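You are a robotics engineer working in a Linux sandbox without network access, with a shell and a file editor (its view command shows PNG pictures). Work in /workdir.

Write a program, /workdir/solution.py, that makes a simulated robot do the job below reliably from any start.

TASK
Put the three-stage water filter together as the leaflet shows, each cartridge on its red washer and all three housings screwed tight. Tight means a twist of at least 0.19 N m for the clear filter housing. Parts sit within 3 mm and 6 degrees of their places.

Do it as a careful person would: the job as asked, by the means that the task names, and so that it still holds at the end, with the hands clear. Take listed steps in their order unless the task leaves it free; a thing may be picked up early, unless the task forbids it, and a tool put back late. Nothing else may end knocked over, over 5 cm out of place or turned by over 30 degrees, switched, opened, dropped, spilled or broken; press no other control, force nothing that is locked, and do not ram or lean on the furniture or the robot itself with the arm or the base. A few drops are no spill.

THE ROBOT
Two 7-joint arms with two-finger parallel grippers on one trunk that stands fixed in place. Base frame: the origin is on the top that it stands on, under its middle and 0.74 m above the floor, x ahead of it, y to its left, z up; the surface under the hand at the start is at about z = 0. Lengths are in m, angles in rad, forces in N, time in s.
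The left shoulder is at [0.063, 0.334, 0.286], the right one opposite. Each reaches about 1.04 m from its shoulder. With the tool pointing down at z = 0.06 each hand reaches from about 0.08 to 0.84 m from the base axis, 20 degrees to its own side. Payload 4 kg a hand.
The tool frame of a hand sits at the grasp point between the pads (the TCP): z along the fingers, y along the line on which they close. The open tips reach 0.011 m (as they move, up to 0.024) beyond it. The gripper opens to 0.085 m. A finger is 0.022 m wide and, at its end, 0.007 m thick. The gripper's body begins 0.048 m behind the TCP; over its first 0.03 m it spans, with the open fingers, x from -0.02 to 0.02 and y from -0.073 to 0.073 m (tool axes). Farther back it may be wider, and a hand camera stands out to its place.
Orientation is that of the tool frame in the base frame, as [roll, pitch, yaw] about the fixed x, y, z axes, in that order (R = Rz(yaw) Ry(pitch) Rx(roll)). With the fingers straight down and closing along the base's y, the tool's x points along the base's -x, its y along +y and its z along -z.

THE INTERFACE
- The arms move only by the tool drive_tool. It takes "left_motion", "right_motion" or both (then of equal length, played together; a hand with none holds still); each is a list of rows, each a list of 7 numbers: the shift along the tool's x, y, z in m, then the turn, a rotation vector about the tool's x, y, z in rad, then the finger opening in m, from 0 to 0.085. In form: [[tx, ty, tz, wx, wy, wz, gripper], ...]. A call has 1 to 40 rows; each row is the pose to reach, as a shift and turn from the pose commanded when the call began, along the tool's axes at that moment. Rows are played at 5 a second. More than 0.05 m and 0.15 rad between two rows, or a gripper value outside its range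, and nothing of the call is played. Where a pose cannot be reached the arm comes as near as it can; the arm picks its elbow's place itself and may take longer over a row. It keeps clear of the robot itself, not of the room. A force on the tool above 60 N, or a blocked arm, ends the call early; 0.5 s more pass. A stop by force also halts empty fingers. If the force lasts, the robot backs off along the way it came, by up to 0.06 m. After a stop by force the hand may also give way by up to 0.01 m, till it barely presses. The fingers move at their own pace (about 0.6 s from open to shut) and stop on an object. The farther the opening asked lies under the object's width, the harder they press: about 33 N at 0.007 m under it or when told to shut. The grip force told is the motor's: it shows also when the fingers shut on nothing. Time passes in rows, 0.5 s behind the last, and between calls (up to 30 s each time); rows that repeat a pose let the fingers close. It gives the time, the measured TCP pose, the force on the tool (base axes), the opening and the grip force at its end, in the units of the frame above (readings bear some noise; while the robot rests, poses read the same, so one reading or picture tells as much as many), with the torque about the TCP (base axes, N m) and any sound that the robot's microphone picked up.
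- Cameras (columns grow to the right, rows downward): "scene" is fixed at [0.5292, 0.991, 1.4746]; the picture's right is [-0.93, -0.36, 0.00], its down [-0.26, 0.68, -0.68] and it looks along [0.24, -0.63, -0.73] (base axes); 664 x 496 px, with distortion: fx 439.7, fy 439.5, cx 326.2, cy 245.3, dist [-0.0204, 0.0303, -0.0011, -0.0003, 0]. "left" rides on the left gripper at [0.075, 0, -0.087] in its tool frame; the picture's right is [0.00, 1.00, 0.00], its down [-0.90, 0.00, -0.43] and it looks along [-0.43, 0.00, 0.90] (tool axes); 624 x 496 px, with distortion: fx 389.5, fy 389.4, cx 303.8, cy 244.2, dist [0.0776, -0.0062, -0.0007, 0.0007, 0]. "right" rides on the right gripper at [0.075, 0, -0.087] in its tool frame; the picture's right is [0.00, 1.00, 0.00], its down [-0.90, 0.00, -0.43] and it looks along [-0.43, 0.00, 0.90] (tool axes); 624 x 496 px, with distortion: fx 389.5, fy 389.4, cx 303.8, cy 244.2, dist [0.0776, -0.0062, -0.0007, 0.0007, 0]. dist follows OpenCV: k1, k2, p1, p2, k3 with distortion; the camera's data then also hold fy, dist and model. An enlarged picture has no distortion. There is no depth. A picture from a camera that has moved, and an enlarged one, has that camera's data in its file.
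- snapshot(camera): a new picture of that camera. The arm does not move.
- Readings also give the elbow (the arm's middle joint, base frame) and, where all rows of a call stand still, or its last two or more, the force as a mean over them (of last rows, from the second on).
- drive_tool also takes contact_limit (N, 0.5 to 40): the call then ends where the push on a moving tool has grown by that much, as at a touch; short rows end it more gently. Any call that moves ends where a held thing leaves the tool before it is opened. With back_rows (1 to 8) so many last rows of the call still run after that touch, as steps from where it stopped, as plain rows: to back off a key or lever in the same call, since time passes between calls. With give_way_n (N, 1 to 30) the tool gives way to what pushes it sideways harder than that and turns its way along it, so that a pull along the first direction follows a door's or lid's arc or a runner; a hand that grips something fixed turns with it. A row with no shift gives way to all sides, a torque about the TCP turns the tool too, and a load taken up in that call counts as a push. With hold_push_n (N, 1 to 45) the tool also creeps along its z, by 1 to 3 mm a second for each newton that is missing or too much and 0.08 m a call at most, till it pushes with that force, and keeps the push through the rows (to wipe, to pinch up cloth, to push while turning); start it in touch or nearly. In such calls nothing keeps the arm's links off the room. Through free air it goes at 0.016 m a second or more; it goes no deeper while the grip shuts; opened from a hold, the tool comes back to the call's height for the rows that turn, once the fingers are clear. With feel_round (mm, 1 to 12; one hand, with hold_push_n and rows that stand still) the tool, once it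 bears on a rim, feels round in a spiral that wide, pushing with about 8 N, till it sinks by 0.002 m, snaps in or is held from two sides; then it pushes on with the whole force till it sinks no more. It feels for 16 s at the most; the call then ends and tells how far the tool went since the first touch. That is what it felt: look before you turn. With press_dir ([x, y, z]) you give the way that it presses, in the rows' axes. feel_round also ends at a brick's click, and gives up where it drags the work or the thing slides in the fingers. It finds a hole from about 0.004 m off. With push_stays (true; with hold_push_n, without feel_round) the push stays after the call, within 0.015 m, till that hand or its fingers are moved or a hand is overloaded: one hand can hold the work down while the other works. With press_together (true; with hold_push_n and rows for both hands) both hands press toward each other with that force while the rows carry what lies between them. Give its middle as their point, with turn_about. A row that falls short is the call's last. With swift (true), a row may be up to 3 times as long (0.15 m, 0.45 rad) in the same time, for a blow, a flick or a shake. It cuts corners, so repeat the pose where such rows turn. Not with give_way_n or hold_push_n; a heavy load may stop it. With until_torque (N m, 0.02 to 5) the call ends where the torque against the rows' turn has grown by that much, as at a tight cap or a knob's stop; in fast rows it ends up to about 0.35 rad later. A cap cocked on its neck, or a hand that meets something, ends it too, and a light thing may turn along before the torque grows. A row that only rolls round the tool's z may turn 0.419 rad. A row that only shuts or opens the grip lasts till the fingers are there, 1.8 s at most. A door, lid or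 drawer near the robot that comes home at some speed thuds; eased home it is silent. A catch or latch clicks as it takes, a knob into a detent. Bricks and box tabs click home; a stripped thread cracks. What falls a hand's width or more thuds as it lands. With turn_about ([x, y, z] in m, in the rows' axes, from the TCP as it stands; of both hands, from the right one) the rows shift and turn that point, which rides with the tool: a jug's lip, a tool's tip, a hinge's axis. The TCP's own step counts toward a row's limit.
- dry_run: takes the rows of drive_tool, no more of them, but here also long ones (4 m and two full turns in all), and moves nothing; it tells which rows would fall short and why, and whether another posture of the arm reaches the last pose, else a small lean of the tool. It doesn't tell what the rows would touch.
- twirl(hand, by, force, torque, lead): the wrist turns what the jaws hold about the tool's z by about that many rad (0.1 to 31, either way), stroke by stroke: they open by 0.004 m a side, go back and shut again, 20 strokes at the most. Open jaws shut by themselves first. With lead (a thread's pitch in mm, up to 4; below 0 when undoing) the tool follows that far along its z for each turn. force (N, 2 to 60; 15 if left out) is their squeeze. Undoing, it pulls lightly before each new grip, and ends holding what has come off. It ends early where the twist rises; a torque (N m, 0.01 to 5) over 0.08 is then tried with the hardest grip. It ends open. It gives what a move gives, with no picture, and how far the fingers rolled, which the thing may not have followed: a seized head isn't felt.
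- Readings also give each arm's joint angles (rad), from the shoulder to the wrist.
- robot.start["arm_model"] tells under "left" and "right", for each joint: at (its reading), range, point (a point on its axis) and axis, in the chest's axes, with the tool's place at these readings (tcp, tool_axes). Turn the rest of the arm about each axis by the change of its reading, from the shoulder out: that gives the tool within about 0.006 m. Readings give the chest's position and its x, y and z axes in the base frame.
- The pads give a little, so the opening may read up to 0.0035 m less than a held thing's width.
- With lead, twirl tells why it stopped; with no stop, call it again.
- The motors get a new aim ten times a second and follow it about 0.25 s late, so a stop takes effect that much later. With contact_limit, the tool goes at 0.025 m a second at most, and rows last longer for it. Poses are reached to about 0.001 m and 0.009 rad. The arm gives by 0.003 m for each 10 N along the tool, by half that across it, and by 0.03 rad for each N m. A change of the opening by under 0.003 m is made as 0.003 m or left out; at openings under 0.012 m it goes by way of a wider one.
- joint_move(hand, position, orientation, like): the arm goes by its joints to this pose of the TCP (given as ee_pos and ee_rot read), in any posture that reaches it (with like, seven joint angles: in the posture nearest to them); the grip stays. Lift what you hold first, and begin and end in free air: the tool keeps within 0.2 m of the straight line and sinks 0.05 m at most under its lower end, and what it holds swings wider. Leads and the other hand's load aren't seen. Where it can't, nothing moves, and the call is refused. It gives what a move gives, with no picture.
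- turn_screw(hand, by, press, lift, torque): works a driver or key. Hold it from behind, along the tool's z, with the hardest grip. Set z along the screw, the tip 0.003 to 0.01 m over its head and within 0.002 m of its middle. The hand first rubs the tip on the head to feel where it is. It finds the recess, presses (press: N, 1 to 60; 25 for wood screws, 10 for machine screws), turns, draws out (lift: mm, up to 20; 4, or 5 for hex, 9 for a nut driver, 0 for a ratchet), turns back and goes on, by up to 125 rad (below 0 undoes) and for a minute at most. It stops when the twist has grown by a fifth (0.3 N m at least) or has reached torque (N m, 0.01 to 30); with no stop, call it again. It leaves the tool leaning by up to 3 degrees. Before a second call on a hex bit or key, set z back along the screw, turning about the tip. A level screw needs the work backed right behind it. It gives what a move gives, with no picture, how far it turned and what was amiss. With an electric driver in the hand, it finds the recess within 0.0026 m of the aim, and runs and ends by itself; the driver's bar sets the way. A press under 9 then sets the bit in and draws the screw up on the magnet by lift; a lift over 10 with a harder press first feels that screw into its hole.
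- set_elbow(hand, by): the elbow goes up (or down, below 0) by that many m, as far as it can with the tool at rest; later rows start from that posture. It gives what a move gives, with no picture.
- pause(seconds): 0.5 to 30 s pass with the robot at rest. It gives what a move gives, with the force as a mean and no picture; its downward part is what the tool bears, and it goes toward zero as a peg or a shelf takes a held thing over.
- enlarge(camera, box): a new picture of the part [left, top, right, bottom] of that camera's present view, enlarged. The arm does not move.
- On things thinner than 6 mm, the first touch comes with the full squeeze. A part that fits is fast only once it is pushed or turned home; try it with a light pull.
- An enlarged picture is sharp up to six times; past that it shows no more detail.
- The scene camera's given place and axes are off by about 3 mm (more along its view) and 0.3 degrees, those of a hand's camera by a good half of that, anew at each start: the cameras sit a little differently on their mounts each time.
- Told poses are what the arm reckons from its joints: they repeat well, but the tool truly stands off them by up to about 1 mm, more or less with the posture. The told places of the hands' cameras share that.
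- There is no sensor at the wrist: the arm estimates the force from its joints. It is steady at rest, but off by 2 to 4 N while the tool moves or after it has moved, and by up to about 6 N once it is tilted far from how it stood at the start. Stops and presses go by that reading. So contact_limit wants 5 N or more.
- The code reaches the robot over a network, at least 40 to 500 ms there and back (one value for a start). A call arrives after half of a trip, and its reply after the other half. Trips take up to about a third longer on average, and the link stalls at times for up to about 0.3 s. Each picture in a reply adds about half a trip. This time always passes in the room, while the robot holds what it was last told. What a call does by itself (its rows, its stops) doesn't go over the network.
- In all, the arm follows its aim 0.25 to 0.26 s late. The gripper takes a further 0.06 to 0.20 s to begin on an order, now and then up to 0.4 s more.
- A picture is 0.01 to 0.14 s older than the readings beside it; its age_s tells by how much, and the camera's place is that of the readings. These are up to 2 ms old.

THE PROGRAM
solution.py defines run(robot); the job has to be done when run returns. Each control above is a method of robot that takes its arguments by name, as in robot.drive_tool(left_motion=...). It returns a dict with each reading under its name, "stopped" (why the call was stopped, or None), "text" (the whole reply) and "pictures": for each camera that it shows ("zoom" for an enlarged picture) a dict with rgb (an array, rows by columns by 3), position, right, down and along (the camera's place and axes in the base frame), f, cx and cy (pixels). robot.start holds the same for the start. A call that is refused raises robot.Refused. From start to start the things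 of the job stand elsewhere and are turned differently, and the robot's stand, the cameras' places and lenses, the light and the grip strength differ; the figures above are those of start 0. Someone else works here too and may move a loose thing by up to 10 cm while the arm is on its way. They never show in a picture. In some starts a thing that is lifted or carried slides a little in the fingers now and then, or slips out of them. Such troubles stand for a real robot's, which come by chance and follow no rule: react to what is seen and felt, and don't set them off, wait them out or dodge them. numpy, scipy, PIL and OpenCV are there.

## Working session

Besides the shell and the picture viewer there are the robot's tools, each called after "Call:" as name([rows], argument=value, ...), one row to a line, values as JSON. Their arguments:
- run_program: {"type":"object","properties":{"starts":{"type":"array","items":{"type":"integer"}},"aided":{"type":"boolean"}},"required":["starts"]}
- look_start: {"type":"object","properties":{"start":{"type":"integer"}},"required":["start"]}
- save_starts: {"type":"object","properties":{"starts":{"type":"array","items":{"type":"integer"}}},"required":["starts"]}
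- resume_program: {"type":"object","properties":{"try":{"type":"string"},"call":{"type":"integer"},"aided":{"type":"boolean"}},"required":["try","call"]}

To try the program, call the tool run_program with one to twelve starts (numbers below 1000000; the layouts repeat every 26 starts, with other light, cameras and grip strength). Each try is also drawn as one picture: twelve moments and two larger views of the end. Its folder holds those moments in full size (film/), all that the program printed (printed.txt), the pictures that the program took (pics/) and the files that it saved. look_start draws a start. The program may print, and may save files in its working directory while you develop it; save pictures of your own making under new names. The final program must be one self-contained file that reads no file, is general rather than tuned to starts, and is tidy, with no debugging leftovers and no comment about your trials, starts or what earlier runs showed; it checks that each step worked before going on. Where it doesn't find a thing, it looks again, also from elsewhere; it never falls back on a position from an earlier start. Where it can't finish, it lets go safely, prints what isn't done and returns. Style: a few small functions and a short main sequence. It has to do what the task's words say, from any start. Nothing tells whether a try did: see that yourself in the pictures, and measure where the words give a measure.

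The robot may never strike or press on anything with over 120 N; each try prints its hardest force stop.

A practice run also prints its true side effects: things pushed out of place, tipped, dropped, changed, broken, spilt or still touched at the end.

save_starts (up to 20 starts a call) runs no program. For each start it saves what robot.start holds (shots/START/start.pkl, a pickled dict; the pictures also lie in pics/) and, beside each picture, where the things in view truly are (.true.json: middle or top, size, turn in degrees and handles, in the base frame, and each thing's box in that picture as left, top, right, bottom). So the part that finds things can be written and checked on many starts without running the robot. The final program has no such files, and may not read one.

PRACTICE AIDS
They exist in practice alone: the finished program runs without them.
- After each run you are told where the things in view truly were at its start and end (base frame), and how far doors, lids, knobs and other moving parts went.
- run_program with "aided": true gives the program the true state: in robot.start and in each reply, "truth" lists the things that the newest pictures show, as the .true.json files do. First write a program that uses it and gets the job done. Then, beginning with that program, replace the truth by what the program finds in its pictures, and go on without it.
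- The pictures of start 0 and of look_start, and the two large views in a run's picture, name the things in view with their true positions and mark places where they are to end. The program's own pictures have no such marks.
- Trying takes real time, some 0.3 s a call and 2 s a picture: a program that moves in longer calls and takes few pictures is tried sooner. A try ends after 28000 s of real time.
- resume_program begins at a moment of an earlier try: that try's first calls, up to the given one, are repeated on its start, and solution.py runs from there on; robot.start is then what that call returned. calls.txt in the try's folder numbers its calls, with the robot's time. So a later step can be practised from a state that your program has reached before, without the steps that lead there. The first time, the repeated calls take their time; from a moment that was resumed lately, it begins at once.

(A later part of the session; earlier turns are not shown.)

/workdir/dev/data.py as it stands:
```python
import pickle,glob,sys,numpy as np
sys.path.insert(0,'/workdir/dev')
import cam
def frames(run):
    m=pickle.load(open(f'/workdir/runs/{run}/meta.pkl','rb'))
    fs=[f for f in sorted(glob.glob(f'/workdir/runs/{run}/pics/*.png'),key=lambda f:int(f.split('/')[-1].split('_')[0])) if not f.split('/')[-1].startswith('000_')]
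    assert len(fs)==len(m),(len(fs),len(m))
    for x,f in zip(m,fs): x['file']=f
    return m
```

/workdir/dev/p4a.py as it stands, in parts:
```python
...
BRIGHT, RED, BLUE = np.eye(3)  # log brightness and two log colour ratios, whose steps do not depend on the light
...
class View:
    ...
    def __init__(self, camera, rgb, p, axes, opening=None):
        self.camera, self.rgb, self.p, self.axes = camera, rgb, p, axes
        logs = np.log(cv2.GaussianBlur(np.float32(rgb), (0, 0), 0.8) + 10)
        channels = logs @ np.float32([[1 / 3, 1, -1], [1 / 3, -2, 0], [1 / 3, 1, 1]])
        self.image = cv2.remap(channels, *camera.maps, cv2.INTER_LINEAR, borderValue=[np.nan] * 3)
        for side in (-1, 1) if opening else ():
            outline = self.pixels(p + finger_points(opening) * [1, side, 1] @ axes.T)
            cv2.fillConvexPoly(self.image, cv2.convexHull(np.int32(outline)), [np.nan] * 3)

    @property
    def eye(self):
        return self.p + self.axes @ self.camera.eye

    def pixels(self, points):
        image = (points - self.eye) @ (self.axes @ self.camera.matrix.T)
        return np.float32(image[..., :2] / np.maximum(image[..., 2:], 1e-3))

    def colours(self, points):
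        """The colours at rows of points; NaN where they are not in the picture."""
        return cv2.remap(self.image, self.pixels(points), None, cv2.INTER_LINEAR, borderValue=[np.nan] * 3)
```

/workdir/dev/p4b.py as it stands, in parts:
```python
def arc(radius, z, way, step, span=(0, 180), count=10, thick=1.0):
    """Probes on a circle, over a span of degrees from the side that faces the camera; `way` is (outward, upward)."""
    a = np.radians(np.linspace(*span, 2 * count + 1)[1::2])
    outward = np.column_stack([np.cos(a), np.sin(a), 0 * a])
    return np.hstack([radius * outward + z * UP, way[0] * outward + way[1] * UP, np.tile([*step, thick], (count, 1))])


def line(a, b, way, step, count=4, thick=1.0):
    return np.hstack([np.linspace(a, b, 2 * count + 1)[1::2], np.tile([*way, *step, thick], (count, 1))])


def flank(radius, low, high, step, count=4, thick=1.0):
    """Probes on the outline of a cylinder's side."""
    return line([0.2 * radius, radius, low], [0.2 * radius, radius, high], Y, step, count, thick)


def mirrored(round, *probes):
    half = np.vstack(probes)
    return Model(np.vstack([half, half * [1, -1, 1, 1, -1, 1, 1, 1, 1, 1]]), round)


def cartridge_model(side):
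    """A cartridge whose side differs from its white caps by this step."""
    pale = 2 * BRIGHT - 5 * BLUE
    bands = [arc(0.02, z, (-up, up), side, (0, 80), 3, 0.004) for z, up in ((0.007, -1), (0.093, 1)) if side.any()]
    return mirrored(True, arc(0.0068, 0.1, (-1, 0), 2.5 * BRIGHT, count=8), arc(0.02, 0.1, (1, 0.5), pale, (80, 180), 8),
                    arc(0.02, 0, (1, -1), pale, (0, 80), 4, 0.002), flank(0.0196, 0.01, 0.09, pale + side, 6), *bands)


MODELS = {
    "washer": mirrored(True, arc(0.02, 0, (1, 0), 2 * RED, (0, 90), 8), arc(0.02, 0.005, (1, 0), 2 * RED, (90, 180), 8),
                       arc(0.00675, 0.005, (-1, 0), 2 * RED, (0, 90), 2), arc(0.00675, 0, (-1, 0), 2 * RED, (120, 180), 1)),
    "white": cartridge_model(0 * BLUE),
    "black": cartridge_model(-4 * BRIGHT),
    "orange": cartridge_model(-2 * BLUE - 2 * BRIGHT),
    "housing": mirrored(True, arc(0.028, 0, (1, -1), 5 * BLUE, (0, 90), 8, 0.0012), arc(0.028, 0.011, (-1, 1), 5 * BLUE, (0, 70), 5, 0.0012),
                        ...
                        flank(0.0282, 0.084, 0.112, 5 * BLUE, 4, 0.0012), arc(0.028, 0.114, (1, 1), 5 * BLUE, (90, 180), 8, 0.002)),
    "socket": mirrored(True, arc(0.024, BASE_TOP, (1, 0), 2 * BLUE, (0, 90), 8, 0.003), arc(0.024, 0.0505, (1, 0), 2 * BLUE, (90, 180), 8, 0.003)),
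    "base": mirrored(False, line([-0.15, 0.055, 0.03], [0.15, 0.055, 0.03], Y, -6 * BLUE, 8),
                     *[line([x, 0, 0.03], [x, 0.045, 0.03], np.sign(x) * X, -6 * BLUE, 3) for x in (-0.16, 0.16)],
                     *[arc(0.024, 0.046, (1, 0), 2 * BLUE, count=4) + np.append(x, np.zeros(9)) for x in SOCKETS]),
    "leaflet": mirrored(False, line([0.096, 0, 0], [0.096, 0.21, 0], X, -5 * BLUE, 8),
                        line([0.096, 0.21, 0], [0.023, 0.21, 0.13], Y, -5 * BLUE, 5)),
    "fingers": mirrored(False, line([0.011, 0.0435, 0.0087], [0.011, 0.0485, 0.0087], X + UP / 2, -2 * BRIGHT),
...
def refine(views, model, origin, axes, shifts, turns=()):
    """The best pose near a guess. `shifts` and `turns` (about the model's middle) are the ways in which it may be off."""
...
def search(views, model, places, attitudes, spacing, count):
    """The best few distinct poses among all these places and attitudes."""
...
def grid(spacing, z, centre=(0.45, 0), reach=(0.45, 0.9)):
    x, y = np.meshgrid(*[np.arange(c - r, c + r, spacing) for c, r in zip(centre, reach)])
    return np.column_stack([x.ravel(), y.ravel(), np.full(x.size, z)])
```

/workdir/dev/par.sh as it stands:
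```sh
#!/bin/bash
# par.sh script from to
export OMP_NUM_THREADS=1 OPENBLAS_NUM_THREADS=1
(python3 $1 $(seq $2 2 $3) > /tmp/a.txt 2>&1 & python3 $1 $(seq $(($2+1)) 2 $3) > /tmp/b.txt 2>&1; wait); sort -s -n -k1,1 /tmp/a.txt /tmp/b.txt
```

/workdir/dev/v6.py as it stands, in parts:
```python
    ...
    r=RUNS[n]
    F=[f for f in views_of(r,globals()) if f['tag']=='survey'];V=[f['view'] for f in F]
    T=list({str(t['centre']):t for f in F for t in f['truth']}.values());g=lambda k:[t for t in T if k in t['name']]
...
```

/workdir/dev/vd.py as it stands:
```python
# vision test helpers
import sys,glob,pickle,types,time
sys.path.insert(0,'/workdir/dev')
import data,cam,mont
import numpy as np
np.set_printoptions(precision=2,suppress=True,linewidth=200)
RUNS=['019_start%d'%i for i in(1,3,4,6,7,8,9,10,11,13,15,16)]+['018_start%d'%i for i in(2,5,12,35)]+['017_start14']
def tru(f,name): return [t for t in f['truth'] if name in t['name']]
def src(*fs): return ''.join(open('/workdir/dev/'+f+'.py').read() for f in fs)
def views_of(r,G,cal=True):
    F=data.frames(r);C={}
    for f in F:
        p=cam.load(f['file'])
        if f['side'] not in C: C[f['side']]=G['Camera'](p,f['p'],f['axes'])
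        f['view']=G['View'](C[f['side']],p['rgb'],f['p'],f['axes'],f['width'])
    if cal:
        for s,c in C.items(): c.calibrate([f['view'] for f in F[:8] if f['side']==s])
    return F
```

View /tmp/m1.png

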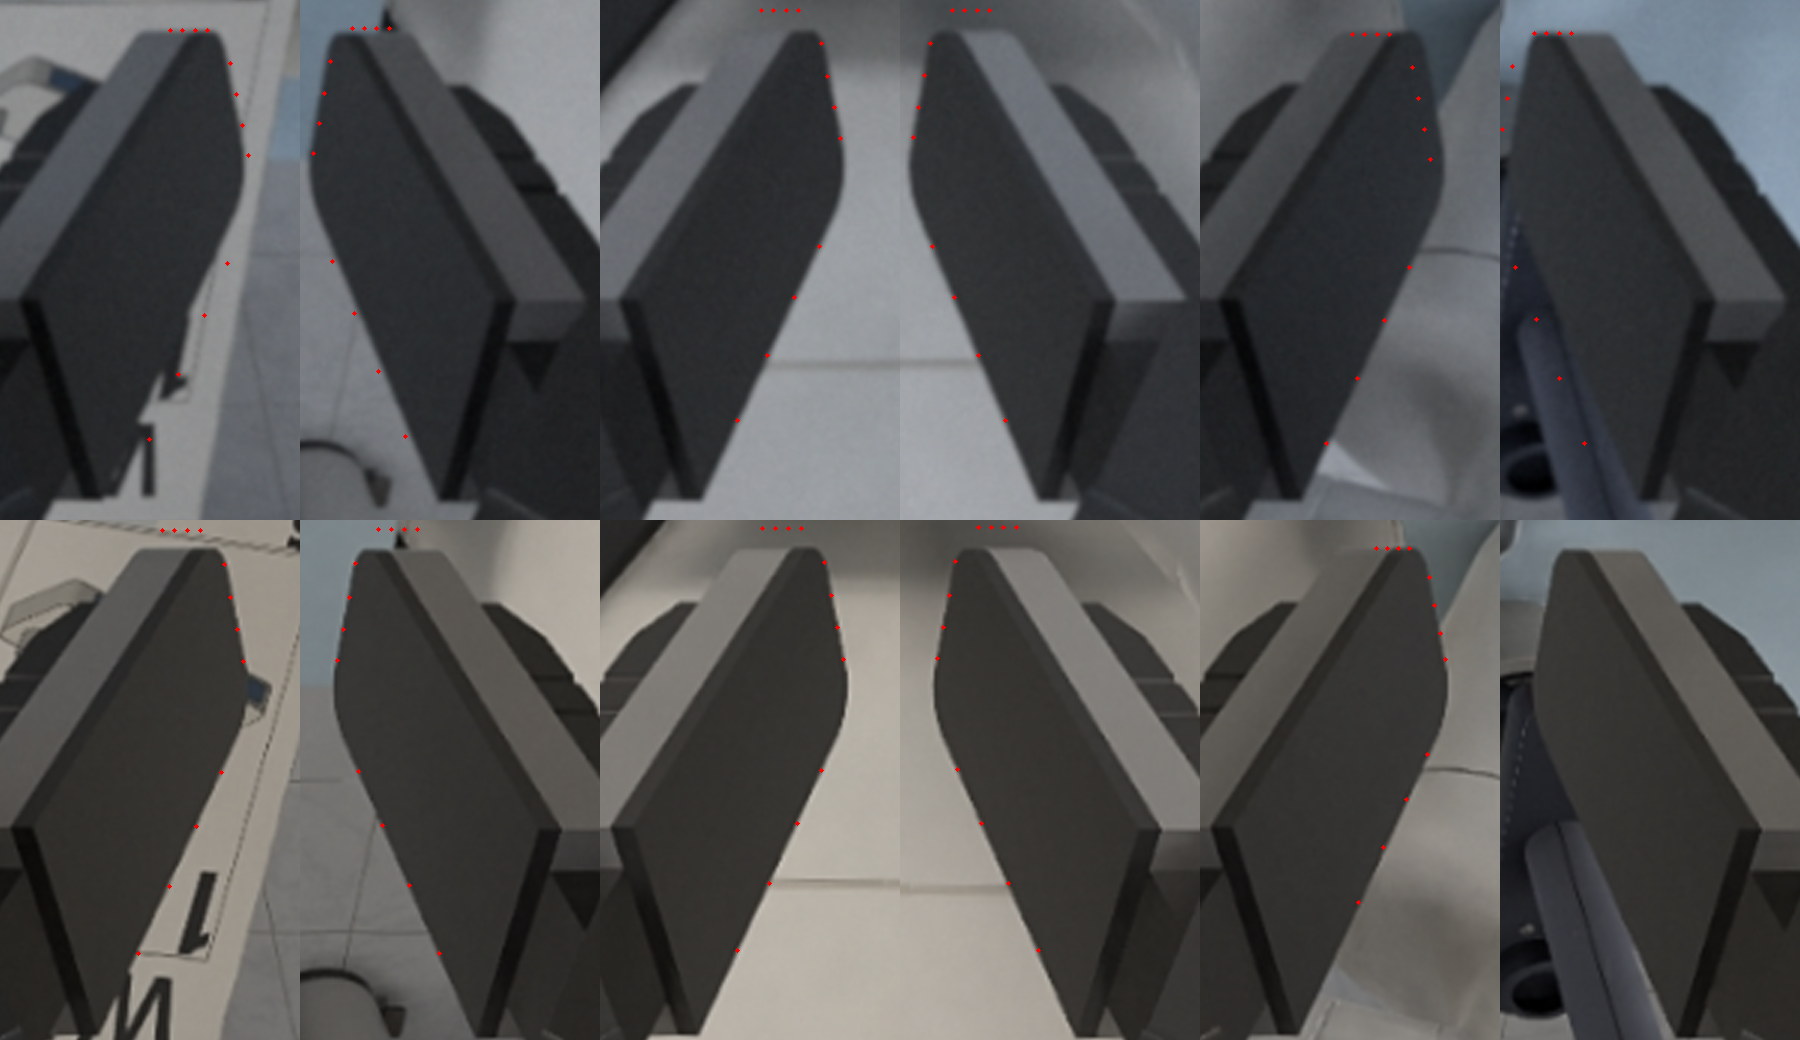

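```bash
cd /workdir/dev; cat >> vd.py <<'E'
def first_survey(F):
    n=[f['tag']!='survey' for f in F].index(True);return F[:n]
E
sed -i "s/F=\[f for f in views_of(r,globals()) if f\['tag'\]=='survey'\]/F=first_survey(views_of(r,globals()))/" v5.py v6.py; python3 v6.py
```

```text
019_start8 12 [0.224, -0.199, 0.106] [0.491, -0.18, 0.133] [[0.191, -0.453], [0.266, -0.532], [0.165, -0.574]]
  washer [([0.75, -0.16], 0.41), ([0.7, -0.22], 0.13), ([0.7, -0.09], 0.11)]
  white [([0.13, 0.05], 0.33), ([0.48, 0.01], 0.27), ([0.13, 0.19], 0.26)]
  housing [([0.23, -0.14], 0.13), ([0.13, 0.05], 0.12), ([0.13, 0.19], 0.12)]
[[0.   0.   0.   0.25 0.   0.39 0.3  0.08 0.14 0.26 0.2  0.04]
 [0.   0.   0.   0.   0.   0.45 0.41 0.   0.23 0.13 0.1  0.22]
 [0.   0.   0.   0.   0.   0.35 0.23 0.   0.33 0.32 0.07 0.26]]
[([0.49, -0.18], 173, 0.57), ([0.33, 0.5], -90, 0.48), ([0.33, 0.5], -90, 0.48), ([0.33, 0.5], -90, 0.48), ([0.33, 0.5], -90, 0.48), ([0.49, -0.18], 173, 0.56)]
019_start9 12 [0.241, -0.194, 0.106] [0.512, -0.307, 0.133] [[0.156, -0.447], [0.243, -0.513], [0.15, -0.571]]
  washer [([0.78, -0.4], 0.27), ([0.71, -0.45], 0.18), ([0.15, 0.04], 0.1)]
  white [([0.78, 0.41], 0.3), ([0.49, -0.11], 0.29), ([0.17, 0.12], 0.27)]
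  housing [([0.17, 0.04], 0.17), ([0.26, -0.13], 0.11), ([0.25, -0.2], 0.11)]
[[ 0.    0.    0.    0.42  0.    0.25  0.31  0.    0.06  0.28  0.16 -0.01]
 [ 0.    0.    0.    0.    0.    0.28  0.36  0.    0.07  0.08  0.12  0.08]
 [ 0.    0.    0.    0.    0.    0.22  0.12  0.    0.04  0.13  0.25  0.07]]
[([0.3, 0.5], -90, 0.5), ([0.51, -0.31], 176, 0.56), ([0.3, 0.5], -90, 0.5), ([0.3, 0.5], -90, 0.5), ([0.3, 0.5], -90, 0.5), ([0.51, -0.31], 176, 0.56)]
019_start11 12 [0.208, -0.195, 0.106] [0.459, -0.259, 0.133] [[0.135, -0.433], [0.225, -0.495], [0.135, -0.557]]
  washer [([0.69, -0.31], 0.22), ([0.15, 0.1], 0.12), ([0.63, -0.37], 0.11)]
  white [([0.17, 0.1], 0.29), ([0.17, 0.18], 0.28), ([0.48, -0.06], 0.24)]
  housing [([0.18, 0.03], 0.16), ([0.19, -0.04], 0.11), ([0.19, -0.12], 0.11)]
[[0.   0.   0.   0.33 0.   0.28 0.45 0.   0.14 0.32 0.32 0.02]
 [0.   0.   0.   0.05 0.   0.4  0.39 0.23 0.13 0.17 0.12 0.13]
 [0.   0.   0.   0.   0.   0.43 0.36 0.   0.28 0.33 0.17 0.19]]
[([0.46, -0.26], 164, 0.61), ([0.33, 0.51], -90, 0.41), ([0.33, 0.51], -90, 0.41), ([0.33, 0.51], -90, 0.41), ([0.46, -0.26], 164, 0.61), ([0.33, 0.51], -90, 0.42)]
019_start15 12 [0.195, -0.202, 0.106] [0.524, -0.247, 0.133] [[0.213, -0.45], [0.274, -0.541], [0.167, -0.565]]
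  washer [([0.8, -0.26], 0.44), ([0.12, 0.19], 0.11), ([0.66, -0.21], 0.1)]
  white [([0.14, 0.19], 0.32), ([0.14, 0.12], 0.27), ([0.47, -0.06], 0.27)]
  housing [([0.14, 0.05], 0.18), ([0.86, -0.26], 0.14), ([0.2, -0.21], 0.12)]
[[0.   0.   0.   0.18 0.   0.34 0.41 0.34 0.09 0.23 0.26 0.05]
 [0.   0.   0.   0.   0.   0.41 0.45 0.   0.23 0.09 0.11 0.23]
 [0.   0.   0.   0.   0.   0.23 0.22 0.   0.32 0.36 0.1  0.23]]
[([0.52, -0.25], -174, 0.64), ([0.32, 0.5], -90, 0.44), ([0.35, 0.5], -90, 0.44), ([0.32, 0.5], -90, 0.44), ([0.35, 0.5], -90, 0.44), ([0.52, -0.25], -174, 0.64)]
```

View /tmp/m1.png

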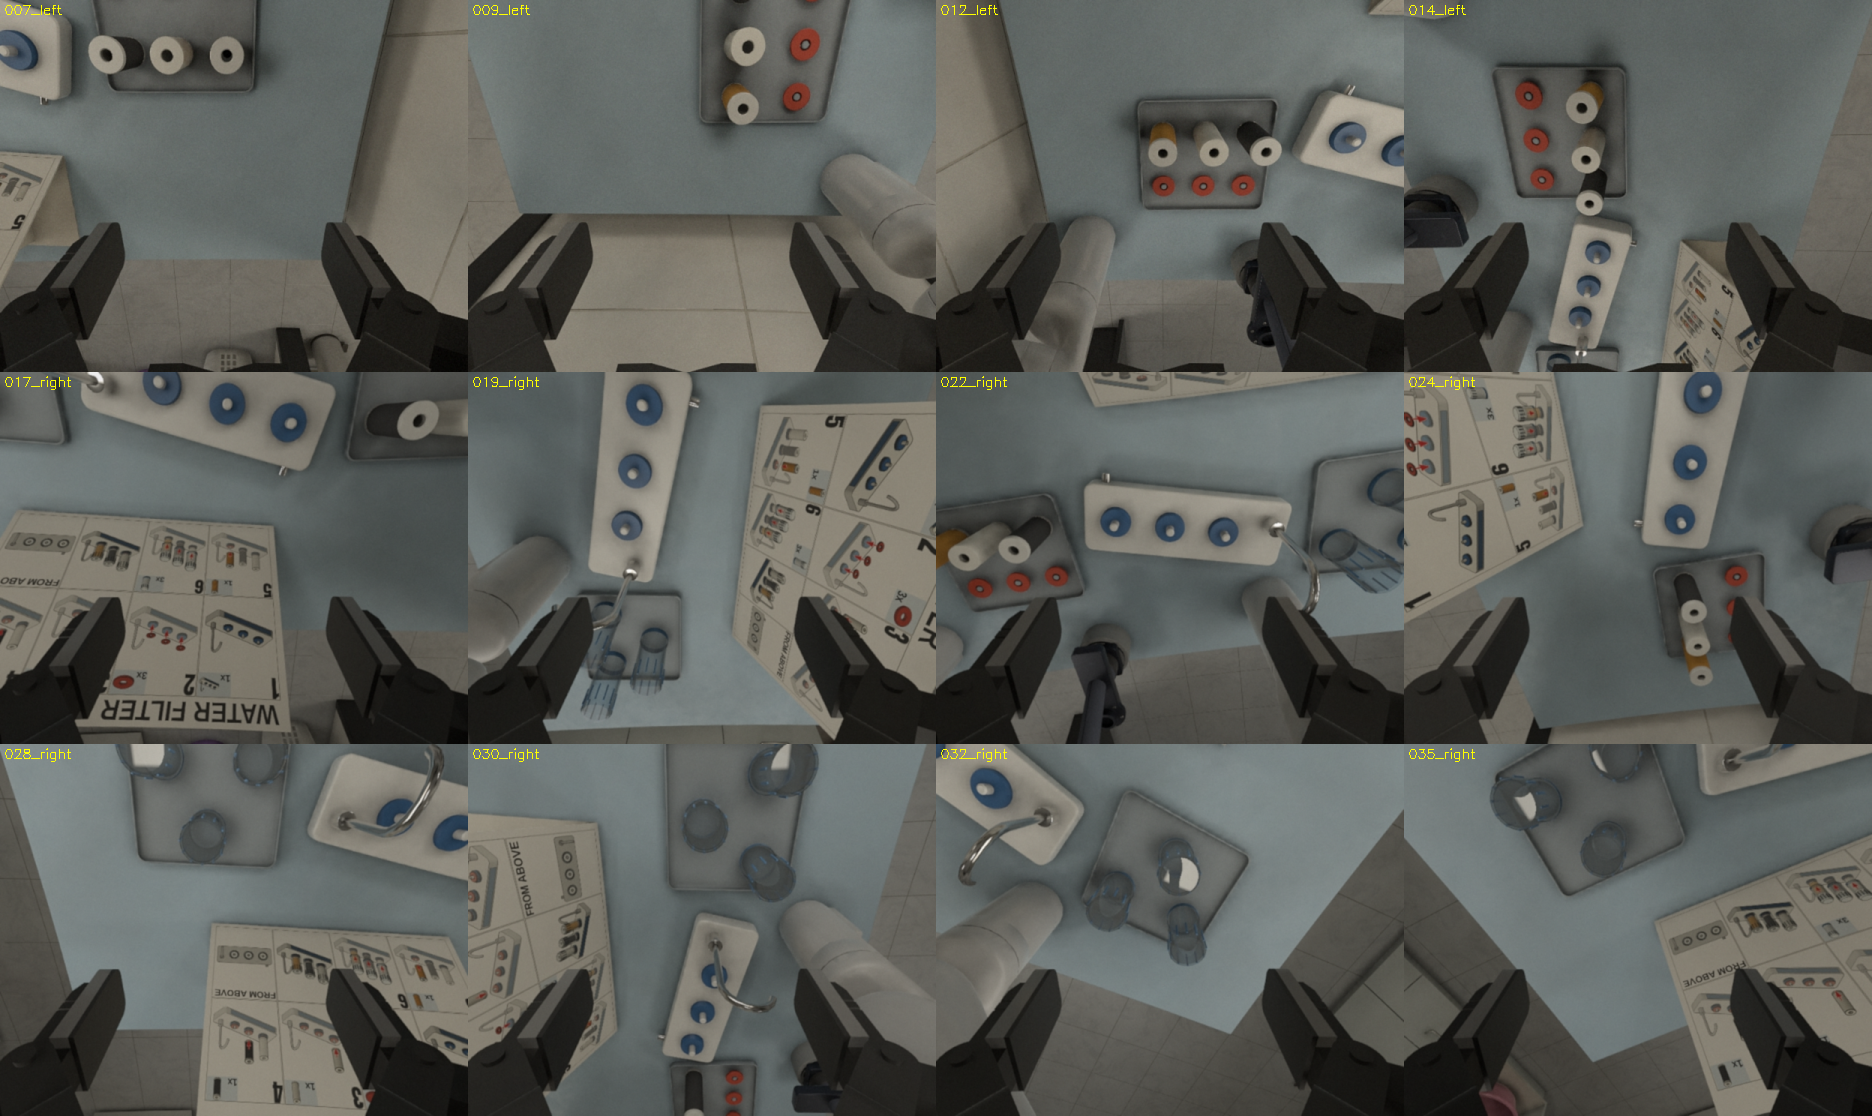

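```bash
cd /workdir/dev; cat > p1_geo.py <<'E'
"""Assembles the three-stage water filter: washers, cartridges, then the housings, screwed tight."""
from collections import namedtuple
from dataclasses import dataclass, field
from itertools import product

import cv2
import numpy as np
from scipy.spatial.transform import Rotation

X, Y, UP = np.eye(3)
LEVEL = np.array([X, Y])

# Sizes in m. A part waits with its foot at the height `rest`, and sits on its socket at `seat`; it clears all that
# is there `entry` higher up. It is gripped `depth` under its top and `pad` from the fingertips, which come down `play` wider.
Kind = namedtuple("Kind", "name radius height rest seat entry depth pad play")
WASHER = Kind("washer", 0.020, 0.005, 0.013, 0.052, 0.035, 0.0025, 0.004, 0.010)
WHITE, BLACK, ORANGE = (Kind(colour + " cartridge", 0.020, 0.100, 0.004, 0.057, 0.028, 0.015, 0.015, 0.018)
                        for colour in ("white", "black", "orange"))
HOUSING = Kind("housing", 0.028, 0.122, 0.004, 0.049, 0.123, 0.015, 0.015, 0.018)
SOCKETS = (-0.110, -0.025, 0.060)  # the stages, along the base from its middle toward the tap
BASE_TOP, PITCH, THREAD = 0.038, 0.003, 3 * 2 * np.pi
# The leaflet's steps, as (kind, stage)
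STEPS = [(WASHER, 0), (WASHER, 1), (WASHER, 2), (WHITE, 0), (BLACK, 1), (ORANGE, 2), (HOUSING, 2), (HOUSING, 1), (HOUSING, 0)]


class Trouble(Exception):
    """A step did not work out."""


# ---------------------------------------------------------------- geometry

def unit(v):
    return v / np.linalg.norm(v, axis=-1, keepdims=True)


def turn(axis, angles):
    return Rotation.from_rotvec(np.multiply.outer(np.asarray(angles, float), axis)).as_matrix()


def leaning(axis):
    """The least turn that takes the vertical to this axis."""
    return Rotation.align_vectors([axis], [UP])[0].as_matrix()


def downward(yaw, tilt=0.0):
    """Tool axes with the fingers down and the camera's side facing `yaw`; `tilt` leans the wrist to that side."""
    return turn(UP, yaw) @ np.diag([1.0, -1.0, -1.0]) @ turn(Y, -tilt)


def circle(radius, z, count):
    a = np.arange(count) * 2 * np.pi / count
    return np.column_stack([radius * np.cos(a), radius * np.sin(a), np.full(count, z)])


def placed(pose, points):
    """Points of a thing that stands on the table at (x, y, yaw), in the robot's frame."""
    return points @ turn(UP, pose[2]).T + [pose[0], pose[1], 0]


def cylinder(a, b, radius):
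    """A solid, given as its function of distance."""
    a, b = np.asarray(a, float), np.asarray(b, float)
    axis, half = unit(b - a), np.linalg.norm(b - a) / 2

    def distance(points):
        offset = points - (a + b) / 2
        along = offset @ axis
        side = np.sqrt(np.maximum((offset ** 2).sum(-1) - along ** 2, 0)) - radius
        end = np.abs(along) - half
        return np.hypot(np.maximum(side, 0), np.maximum(end, 0)) + np.minimum(np.maximum(side, end), 0)
    return distance


def block(faces, pose=(0, 0, 0)):
    """A convex solid from faces (outward normal, offset), standing at (x, y, yaw)."""
    faces = np.array(faces, float)
    normals = faces[:, :3] @ turn(UP, pose[2]).T
    return lambda points: ((points - [pose[0], pose[1], 0]) @ normals.T - faces[:, 3]).max(-1)


def box(low, high, pose):
    return block(np.column_stack([np.vstack([np.eye(3), -np.eye(3)]), np.append(high, np.negative(low))]), pose)


def tip_reach(opening):
    """How far the fingertips stand beyond the TCP."""
    return 0.024 - 0.0575 + np.sqrt(0.0575 ** 2 - (opening / 2 - 0.006) ** 2)


def finger_points(opening):
    """Points on one finger and its links, in tool axes."""
    y, tip = opening / 2, tip_reach(opening)
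    profile = [(0.011, y, tip), (0.011, y + 0.007, tip), (0.011, y + 0.013, tip - 0.008), (0.011, y + 0.013, tip - 0.022),
               (0.014, y + 0.014, tip - 0.035), (0.014, y + 0.033, tip - 0.042), (0.019, y, tip - 0.055),
               (0.012, y / 2 + 0.051, tip / 2 - 0.05), (0.012, 0.070, -0.065)]
    return np.array([(a * x, y, z) for x, y, z in profile for a in (-1, 0, 1)])


def hand_points(opening):
    """Points on the gripper and its camera, in tool axes."""
    half = np.vstack([finger_points(opening), [(x, 0.070, -0.083) for x in (-0.012, 0.012)],
                      [(x, 0.014, z) for x, z in ((0.05, -0.105), (0.064, -0.09), (0.089, -0.078), (0.1, -0.1))],
                      [(x, y, -0.137) for x in (0.05, 0.08) for y in (0.016, 0.047)]])
    return np.vstack([half, half * [1, -1, 1], circle(0.038, -0.098, 10), circle(0.038, -0.14, 10)])


@dataclass(eq=False)
class Part:
    kind: Kind
    foot: np.ndarray
    axis: np.ndarray = field(default_factory=UP.copy)

    @property
    def middle(self):
        return self.foot + self.kind.height / 2 * self.axis

    def solid(self):
        return cylinder(self.foot, self.foot + self.kind.height * self.axis, self.kind.radius)

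    def points(self):
        rings = [circle(self.kind.radius, z, 12) for z in np.linspace(0, self.kind.height, 2 + int(self.kind.height / 0.05))]
        return self.foot + np.vstack(rings) @ leaning(self.axis).T
E
python3 - <<'E'
s=open('/workdir/dev/p4a.py').read()
s=s.replace('''            outline = self.pixels(p + finger_points(opening) * [1, side, 1] @ axes.T)
            cv2.fillConvexPoly(self.image, cv2.convexHull(np.int32(outline)), [np.nan] * 3)
''','''            self.blank(p + finger_points(opening) * [1, side, 1] @ axes.T)
''')
s+='''
    def blank(self, points):
        """Takes a convex thing out of the picture."""
        cv2.fillConvexPoly(self.image, cv2.convexHull(np.int32(self.pixels(points).clip(-3e4, 3e4).round())), [np.nan] * 3)
'''
open('/workdir/dev/p4a.py','w').write(s)
s=open('/workdir/dev/p4b.py').read()
s=s.replace('"white": cart','"white cartridge": cart').replace('"black": cart','"black cartridge": cart').replace('"orange": cart','"orange cartridge": cart')
s=s.replace("np.sign(x) * X, -6 * BLUE, 3)","np.sign(x) * X, -6 * BLUE, 5)")
s=s.replace("X, -5 * BLUE, 8),\n                        line([0.096, 0.21, 0], [0.023, 0.21, 0.13], Y, -5 * BLUE, 5)","X, -5 * BLUE, 6),\n                        line([0.096, 0.21, 0], [0.023, 0.21, 0.13], Y, -5 * BLUE, 8)")
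open('/workdir/dev/p4b.py','w').write(s)
E
cat > v7.py <<'E'
from vd import *
exec(src('p1_geo','p2_arm','p4a','p4b'))
def housing(dark,thick,k):
    st=k*BLUE-dark*BRIGHT
    return mirrored(True, arc(0.028, 0, (1, -1), st, (0, 90), 8, thick), arc(0.028, 0.011, (-1, 1), k * BLUE, (0, 70), 5, thick),
        arc(0.0285, 0.082, (0.3, -2), k * BLUE, (0, 75), 10), arc(0.0285, 0.114, (-0.3, 2), k * BLUE, (0, 75), 10),
        flank(0.0282, 0.084, 0.112, st, 4, thick), arc(0.0285, 0.112, (1, 0.5), st, (80, 180), 12, thick))
ALT={'cur':MODELS['housing'],'d0':housing(0,.0012,5),'d2':housing(2,.0012,5),'d2t2':housing(2,.002,5),'k8':housing(2,.0012,8),'k8d0':housing(0,.0012,8)}
for n in map(int,sys.argv[1:]):
    r=RUNS[n]
    F=first_survey(views_of(r,globals()));V=[f['view'] for f in F]
    T=list({str(t['centre']):t for f in F for t in f['truth']}.values());g=lambda k:[t for t in T if k in t['name']]
    pose=lambda t,d=0:np.array([*t['centre'][:2],np.radians(t['yaw']+d)])
    out=f'{n} '
    def blank(P):
        for v in V:v.blank(P)
    def test(model,key,z):
        c=search(V,model,grid(0.005,z),[np.eye(3)],0.005,7)
        S=sorted([refine(V,model,o,a,0.005*LEVEL) for o,a in c],key=lambda s:-s.score)
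        d=np.array([min(np.linalg.norm((s.origin-t['centre'])[:2]) for t in g(key))*1000 for s in S]);sc=np.array([s.score for s in S])
        return f'{(d<8).sum()} {d[d<8].max():.1f} {sc[d<8].min():.2f}/{sc[d>8].max():.2f} | '
    blank(placed(pose(g('leaflet')[0],-90),np.array([(x,y,z) for x,z in((.1,0),(-.1,0),(-.05,.27)) for y in(-.215,.215)])))
    out+=test(MODELS['washer'],'washer',.013)
    for t in g('washer'):blank(Part(WASHER._replace(radius=.023),np.array([*t['centre'][:2],.013])).points())
    blank(placed(pose(g('base')[0]),np.array(list(product((-.163,.163),(-.058,.058),(0,.04))))))
    out+=test(MODELS['white cartridge'],' cartridge',.004)
    for t in g(' cartridge'):blank(Part(WHITE._replace(radius=.023),np.array([*t['centre'][:2],.004])).points())
    for k,m in ALT.items(): out+=k+' '+test(m,'filter housing',.004)
    print(out,flush=True)
E
timeout 575 ./par.sh v7.py 0 16
```

```text
0 3 0.6 0.72/0.11 | 3 1.4 0.36/0.20 | cur 3 1.9 0.21/0.13 | d0 3 1.5 0.24/0.13 | d2 3 1.1 0.35/0.17 | d2t2 3 1.1 0.36/0.15 | k8 3 1.2 0.40/0.20 | k8d0 3 1.4 0.32/0.17 | 
1 3 1.6 0.61/0.11 | 3 2.4 0.34/0.18 | cur 3 0.9 0.25/0.15 | d0 3 0.9 0.26/0.13 | d2 3 0.8 0.35/0.15 | d2t2 3 0.8 0.38/0.15 | k8 3 0.7 0.42/0.15 | k8d0 3 0.8 0.35/0.16 | 
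2 3 0.7 0.69/0.11 | 3 0.3 0.33/0.23 | cur 3 1.1 0.23/0.09 | d0 3 1.1 0.26/0.09 | d2 3 1.0 0.34/0.15 | d2t2 3 1.0 0.34/0.15 | k8 3 1.0 0.41/0.15 | k8d0 3 0.9 0.34/0.11 | 
3 3 1.0 0.73/0.12 | 3 1.5 0.39/0.25 | cur 3 1.1 0.28/0.12 | d0 3 1.1 0.30/0.10 | d2 3 1.1 0.41/0.15 | d2t2 3 1.1 0.43/0.16 | k8 3 1.1 0.48/0.17 | k8d0 3 1.1 0.40/0.14 | 
4 3 1.0 0.75/0.13 | 3 1.2 0.57/0.19 | cur 3 1.6 0.35/0.09 | d0 3 1.5 0.38/0.10 | d2 3 1.8 0.45/0.13 | d2t2 3 1.8 0.47/0.13 | k8 3 1.8 0.54/0.15 | k8d0 3 1.5 0.49/0.14 | 
5 3 1.2 0.68/0.11 | 3 0.3 0.37/0.21 | cur 3 1.1 0.27/0.11 | d0 3 1.1 0.29/0.10 | d2 3 1.1 0.39/0.13 | d2t2 3 1.1 0.41/0.14 | k8 3 1.1 0.47/0.14 | k8d0 3 1.2 0.38/0.14 | 
6 3 1.8 0.66/0.10 | 3 1.1 0.34/0.30 | cur 3 3.1 0.16/0.14 | d0 3 2.5 0.18/0.13 | d2 3 2.2 0.29/0.15 | d2t2 3 2.4 0.32/0.16 | k8 3 2.5 0.34/0.17 | k8d0 3 2.7 0.25/0.16 | 
7 3 0.4 0.65/0.12 | 3 1.0 0.27/0.20 | cur 3 0.4 0.28/0.11 | d0 3 0.3 0.30/0.10 | d2 3 0.3 0.40/0.14 | d2t2 3 0.3 0.41/0.14 | k8 3 0.3 0.48/0.17 | k8d0 3 0.3 0.40/0.14 | 
8 3 0.5 0.69/0.12 | 3 1.7 0.39/0.22 | cur 3 1.5 0.25/0.09 | d0 3 1.6 0.27/0.09 | d2 3 1.6 0.37/0.15 | d2t2 3 1.6 0.40/0.15 | k8 3 1.7 0.46/0.16 | k8d0 3 1.6 0.37/0.12 | 
9 3 1.1 0.68/0.10 | 3 1.2 0.31/0.19 | cur 3 1.3 0.29/0.12 | d0 3 1.3 0.32/0.09 | d2 3 1.3 0.41/0.14 | d2t2 3 1.3 0.43/0.15 | k8 3 1.3 0.49/0.14 | k8d0 3 1.3 0.42/0.14 | 
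10 3 1.1 0.69/0.11 | 3 1.0 0.32/0.26 | cur 3 1.6 0.27/0.10 | d0 3 1.6 0.29/0.10 | d2 3 1.2 0.37/0.14 | d2t2 3 1.2 0.40/0.15 | k8 3 1.1 0.44/0.16 | k8d0 3 1.4 0.38/0.13 | 
11 3 2.0 0.67/0.10 | 3 1.3 0.33/0.21 | cur 3 2.1 0.23/0.10 | d0 3 2.2 0.25/0.10 | d2 3 2.4 0.35/0.15 | d2t2 3 2.4 0.37/0.15 | k8 3 2.2 0.41/0.17 | k8d0 3 2.2 0.33/0.14 | 
12 3 1.4 0.73/0.12 | 3 1.3 0.44/0.20 | cur 3 1.0 0.28/0.11 | d0 3 1.0 0.30/0.09 | d2 3 0.7 0.40/0.15 | d2t2 3 0.8 0.41/0.15 | k8 3 0.7 0.48/0.15 | k8d0 3 1.0 0.41/0.12 | 
13 3 0.9 0.64/0.11 | 3 0.8 0.42/0.21 | cur 3 0.8 0.31/0.10 | d0 3 0.8 0.33/0.09 | d2 3 0.5 0.41/0.14 | d2t2 3 0.5 0.44/0.14 | k8 3 0.6 0.50/0.16 | k8d0 3 0.8 0.44/0.12 | 
14 3 1.6 0.67/0.12 | 3 2.0 0.53/0.27 | cur 3 1.5 0.30/0.08 | d0 3 1.4 0.32/0.08 | d2 3 1.2 0.42/0.14 | d2t2 3 1.2 0.45/0.16 | k8 3 1.3 0.52/0.15 | k8d0 3 1.4 0.45/0.11 | 
15 3 1.0 0.72/0.11 | 3 1.4 0.43/0.19 | cur 3 1.1 0.27/0.10 | d0 3 1.0 0.29/0.09 | d2 3 0.9 0.40/0.15 | d2t2 3 0.9 0.41/0.17 | k8 3 0.9 0.48/0.16 | k8d0 3 1.0 0.39/0.13 | 
16 3 0.7 0.75/0.13 | 3 0.6 0.49/0.25 | cur 3 0.8 0.35/0.13 | d0 3 0.8 0.38/0.12 | d2 3 0.8 0.44/0.17 | d2t2 3 0.8 0.46/0.18 | k8 3 0.8 0.51/0.20 | k8d0 3 0.7 0.47/0.16 | 
```

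```bash
cd /workdir/dev; cat > p3a_bench.py <<'E'


# ---------------------------------------------------------------- what stands where

MAST = [cylinder([0.02, 0, 0], [0.02, 0, 0.1], 0.065), cylinder([0.005, 0, 0.08], [-0.165, 0, 0.85], 0.03)]
PLATE = np.array(list(product((-0.16, 0.16), (-0.055, 0.055), (0, BASE_TOP))))
LEAFLET = np.array([(x, y, z) for x, z in ((0.1, 0), (-0.1, 0), (-0.05, 0.27)) for y in (-0.215, 0.215)])


def beyond(point, direction):
    """The room past a point, which the robot has not looked at; it may use a little more beside its shoulders."""
    normal, offset = -direction, -point @ direction
    return [block([[*normal, offset - 0.04]]), block([[*normal, offset], [-1, 0, 0, -0.18]])]


@dataclass
class Bench:
    """The base and the leaflet as (x, y, yaw), the loose parts, the steps that are done and the places where parts waited."""
    base: np.ndarray = None
    leaflet: np.ndarray = None
    loose: list = field(default_factory=list)
    fitted: list = field(default_factory=list)
    tight: list = field(default_factory=list)
    homes: list = field(default_factory=list)

    def seated(self, kind, stage):
        return Part(kind, placed(self.base, np.array([SOCKETS[stage], 0, kind.seat])))

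    def limits(self):
        """The room past the two trays."""
        housings, others = (np.mean([home.foot for home in self.homes if (home.kind is HOUSING) == flag], 0) * [1, 1, 0]
                            for flag in (True, False))
        row = unit(others - housings)
        return beyond(others + 0.24 * row, row) + beyond(housings - 0.33 * row, -row)

    def furniture(self):
        leaflet = [[0, 1, 0, 0.215], [0, -1, 0, 0.215], [0.876, 0, 0.483, 0.089], [-0.985, 0, 0.171, 0.1], [0, 0, 1, 0.27]]
        return MAST + [box(PLATE[0], PLATE[-1], self.base), box([0.125, -0.063, 0], [0.139, 0.028, 0.213], self.base),
                       block(leaflet, self.leaflet)]

    def solids(self, part=None, stage=None):
        """The table and all else to keep clear of, but for one loose part or what stands on one socket."""
        sockets = [self.seated(WASHER, s).foot for s in range(3) if s != stage]
        parts = [self.seated(kind, s) for kind, s in self.fitted if s != stage] + [other for other in self.loose if other is not part]
        return ([block([[0, 0, 1, 0]])] + self.furniture() + self.limits() + [other.solid() for other in parts]
                + [cylinder(top * [1, 1, 0], top + 0.02 * UP, 0.024) for top in sockets])
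E
python3 - <<'E'
s=open('/workdir/dev/p4b.py').read()
a=s.index('    "housing"');b=s.index('    "socket"')
s=s[:a]+'''    "housing": mirrored(True, arc(0.028, 0, (1, -1), TINT, (0, 90), 8, 0.002), arc(0.028, 0.011, (-1, 1), 7 * BLUE, (0, 70), 5, 0.002),
                        arc(0.0285, 0.082, (0.3, -2), 7 * BLUE, (0, 75), 12), arc(0.0285, 0.114, (-0.3, 2), 7 * BLUE, (0, 75), 12),
                        flank(0.0282, 0.084, 0.112, TINT, 4, 0.002), arc(0.0285, 0.112, (1, 0.5), TINT, (80, 180), 12, 0.002)),
'''+s[b:]
s=s.replace('MODELS = {','TINT = 7 * BLUE - 2 * BRIGHT\nMODELS = {')
s=s.replace("2.5 * BRIGHT, count=8)","3 * BRIGHT, count=16)")
open('/workdir/dev/p4b.py','w').write(s)
E
cat > p4c.py <<'E'


def find_fixture(views, name):
    """The (x, y, yaw) of the base or the leaflet."""
    starts = search(views, MODELS[name], grid(0.018, 0), turn(UP, np.radians(np.arange(0, 360, 10))), 0.018, 6)
    best = max((refine(views, MODELS[name], *start, 0.018 * LEVEL, [0.1 * UP]) for start in starts), key=lambda seen: seen.score)
    if best.score < 0.3:
        raise Trouble(f"the {name} is not in sight")
    return np.array([*best.origin[:2], np.arctan2(best.axes[1, 0], best.axes[0, 0])])


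def cartridge_kind(views, part):
    """Which cartridge it is, by the step in colour from its cap to its side."""
    steps = [np.full(3, np.nan)]
    for view in views:
        side = np.cross(np.cross(part.axis, unit(view.eye - part.middle)), part.axis)
        if np.linalg.norm(side) > 0.2:
            cap, wall = view.colours(part.foot + np.array([[[0.0975, 0.018], [0.065, 0.02]]]) @ [part.axis, unit(side)])[0]
            steps.append(wall - cap)
    bright, _, blue = np.ma.median(np.ma.masked_invalid(steps), 0).filled(np.nan)
    return ORANGE if blue < -0.4 else BLACK if bright < -0.8 else WHITE if bright > -0.8 else None


def examine(views, part, shift, lean=0.0):
    """Where a part is that may be off its supposed place by `shift` (x, y, z) and by the angle `lean`, and how well it shows."""
    axes = leaning(part.axis)
    seen = refine(views, MODELS[part.kind.name], part.foot, axes, [way for way in np.diag(shift) if way.any()],
                  lean * axes.T[:2] if lean else ())
    return Part(part.kind, seen.origin, seen.axes[:, 2]), seen.score
E
cat > v8.py <<'E'
from vd import *
exec(src('p1_geo','p2_arm','p3a_bench','p4a','p4b','p4c'))
for n in map(int,sys.argv[1:]):
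    r=RUNS[n]
    F=first_survey(views_of(r,globals()));V=[f['view'] for f in F]
    T=list({str(t['centre']):t for f in F for t in f['truth']}.values());g=lambda k:[t for t in T if k in t['name']]
    pose=lambda t,d=0:np.array([*t['centre'][:2],np.radians(t['yaw']+d)])
    out=f'{n} '
    def blank(P):
        for v in V:v.blank(P)
    blank(placed(pose(g('leaflet')[0],-90),LEAFLET))
    for t in g('washer'):blank(Part(WASHER._replace(radius=.023),np.array([*t['centre'][:2],.013])).points())
    for kind in(WHITE,BLACK,ORANGE):
        t=g(kind.name.split()[0])[0]
        c=search(V,MODELS[kind.name],grid(0.005,.004),[np.eye(3)],0.005,7)
        S=sorted([examine(V,Part(kind,o),[.005,.005,0]) for o,a in c],key=lambda s:-s[1])
        d=lambda s,t:np.linalg.norm((s[0].foot-t['centre'])[:2])*1000
        good=[s for s in S if d(s,t)<8][0];bad=[s for s in S if min(d(s,u) for u in g(' cartridge'))>8][0]
        out+=f'{kind.name[0]}={cartridge_kind(V,good[0]).name[0]} {d(good,t):.1f} {good[1]:.2f}/{bad[1]:.2f} {bad[0].foot[:2]} | '
    print(out,flush=True)
E
timeout 575 ./par.sh v8.py 0 16
```

```text
0 w=w 1.0 0.80/0.27 [0.77 0.41] | b=b 0.7 0.85/0.21 [0.77 0.41] | o=o 0.7 0.91/0.22 [0.77 0.41] | 
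1 w=w 2.2 0.74/0.24 [0.76 0.34] | b=b 1.3 0.69/0.26 [ 0.   -0.02] | o=o 1.8 0.77/0.23 [ 0.01 -0.02] | 
2 w=w 0.3 0.81/0.30 [0.77 0.4 ] | b=b 1.2 0.80/0.27 [ 0.01 -0.02] | o=o 0.2 0.84/0.26 [ 0.01 -0.02] | 
3 w=w 0.7 0.85/0.28 [0.77 0.4 ] | b=b 1.1 0.82/0.23 [0.77 0.4 ] | o=o 1.0 0.87/0.24 [0.77 0.4 ] | 
4 w=w 0.3 0.84/0.26 [0.73 0.7 ] | b=b 0.9 0.75/0.21 [0.73 0.7 ] | o=o 0.6 0.91/0.22 [0.08 0.01] | 
5 w=w 0.2 0.80/0.26 [0.77 0.4 ] | b=b 0.3 0.83/0.24 [ 0.   -0.02] | o=o 0.4 0.86/0.22 [0.77 0.4 ] | 
6 w=w 0.3 0.81/0.36 [0.78 0.41] | b=b 0.9 0.76/0.22 [0.28 0.14] | o=o 1.3 0.83/0.25 [0.78 0.41] | 
7 w=w 0.9 0.80/0.27 [0.08 0.  ] | b=b 0.4 0.82/0.20 [0.76 0.4 ] | o=o 0.7 0.84/0.21 [0.75 0.34] | 
8 w=w 0.2 0.78/0.24 [0.77 0.4 ] | b=b 1.0 0.82/0.23 [ 0.   -0.02] | o=o 0.3 0.78/0.20 [ 0.   -0.02] | 
9 w=w 0.6 0.77/0.26 [0.75 0.34] | b=b 0.3 0.81/0.21 [ 0.01 -0.02] | o=o 1.1 0.83/0.22 [0.75 0.34] | 
10 w=w 0.4 0.80/0.26 [0.08 0.01] | b=b 0.4 0.82/0.22 [ 0.84 -0.12] | o=o 0.5 0.84/0.22 [ 0.84 -0.12] | 
11 w=w 0.5 0.79/0.27 [0.08 0.01] | b=b 0.9 0.82/0.20 [ 0.02 -0.04] | o=o 0.7 0.85/0.21 [0.08 0.01] | 
12 w=w 0.9 0.81/0.25 [0.77 0.4 ] | b=b 1.2 0.77/0.22 [ 0.01 -0.05] | o=o 1.4 0.86/0.21 [ 0.01 -0.05] | 
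13 w=w 0.4 0.75/0.22 [0.73 0.69] | b=b 0.3 0.70/0.19 [ 0.08 -0.01] | o=o 0.6 0.88/0.19 [0.73 0.69] | 
14 w=w 1.8 0.74/0.28 [ 0.37 -0.36] | b=b 1.2 0.76/0.23 [ 0.36 -0.22] | o=o 2.0 0.83/0.21 [ 0.37 -0.36] | 
15 w=w 0.6 0.86/0.28 [0.77 0.4 ] | b=b 0.8 0.83/0.23 [0.77 0.4 ] | o=o 1.0 0.83/0.23 [0.77 0.4 ] | 
16 w=w 0.3 0.89/0.30 [0.77 0.41] | b=b 0.4 0.85/0.25 [ 0.01 -0.02] | o=o 0.5 0.91/0.23 [ 0.01 -0.02] | 
```

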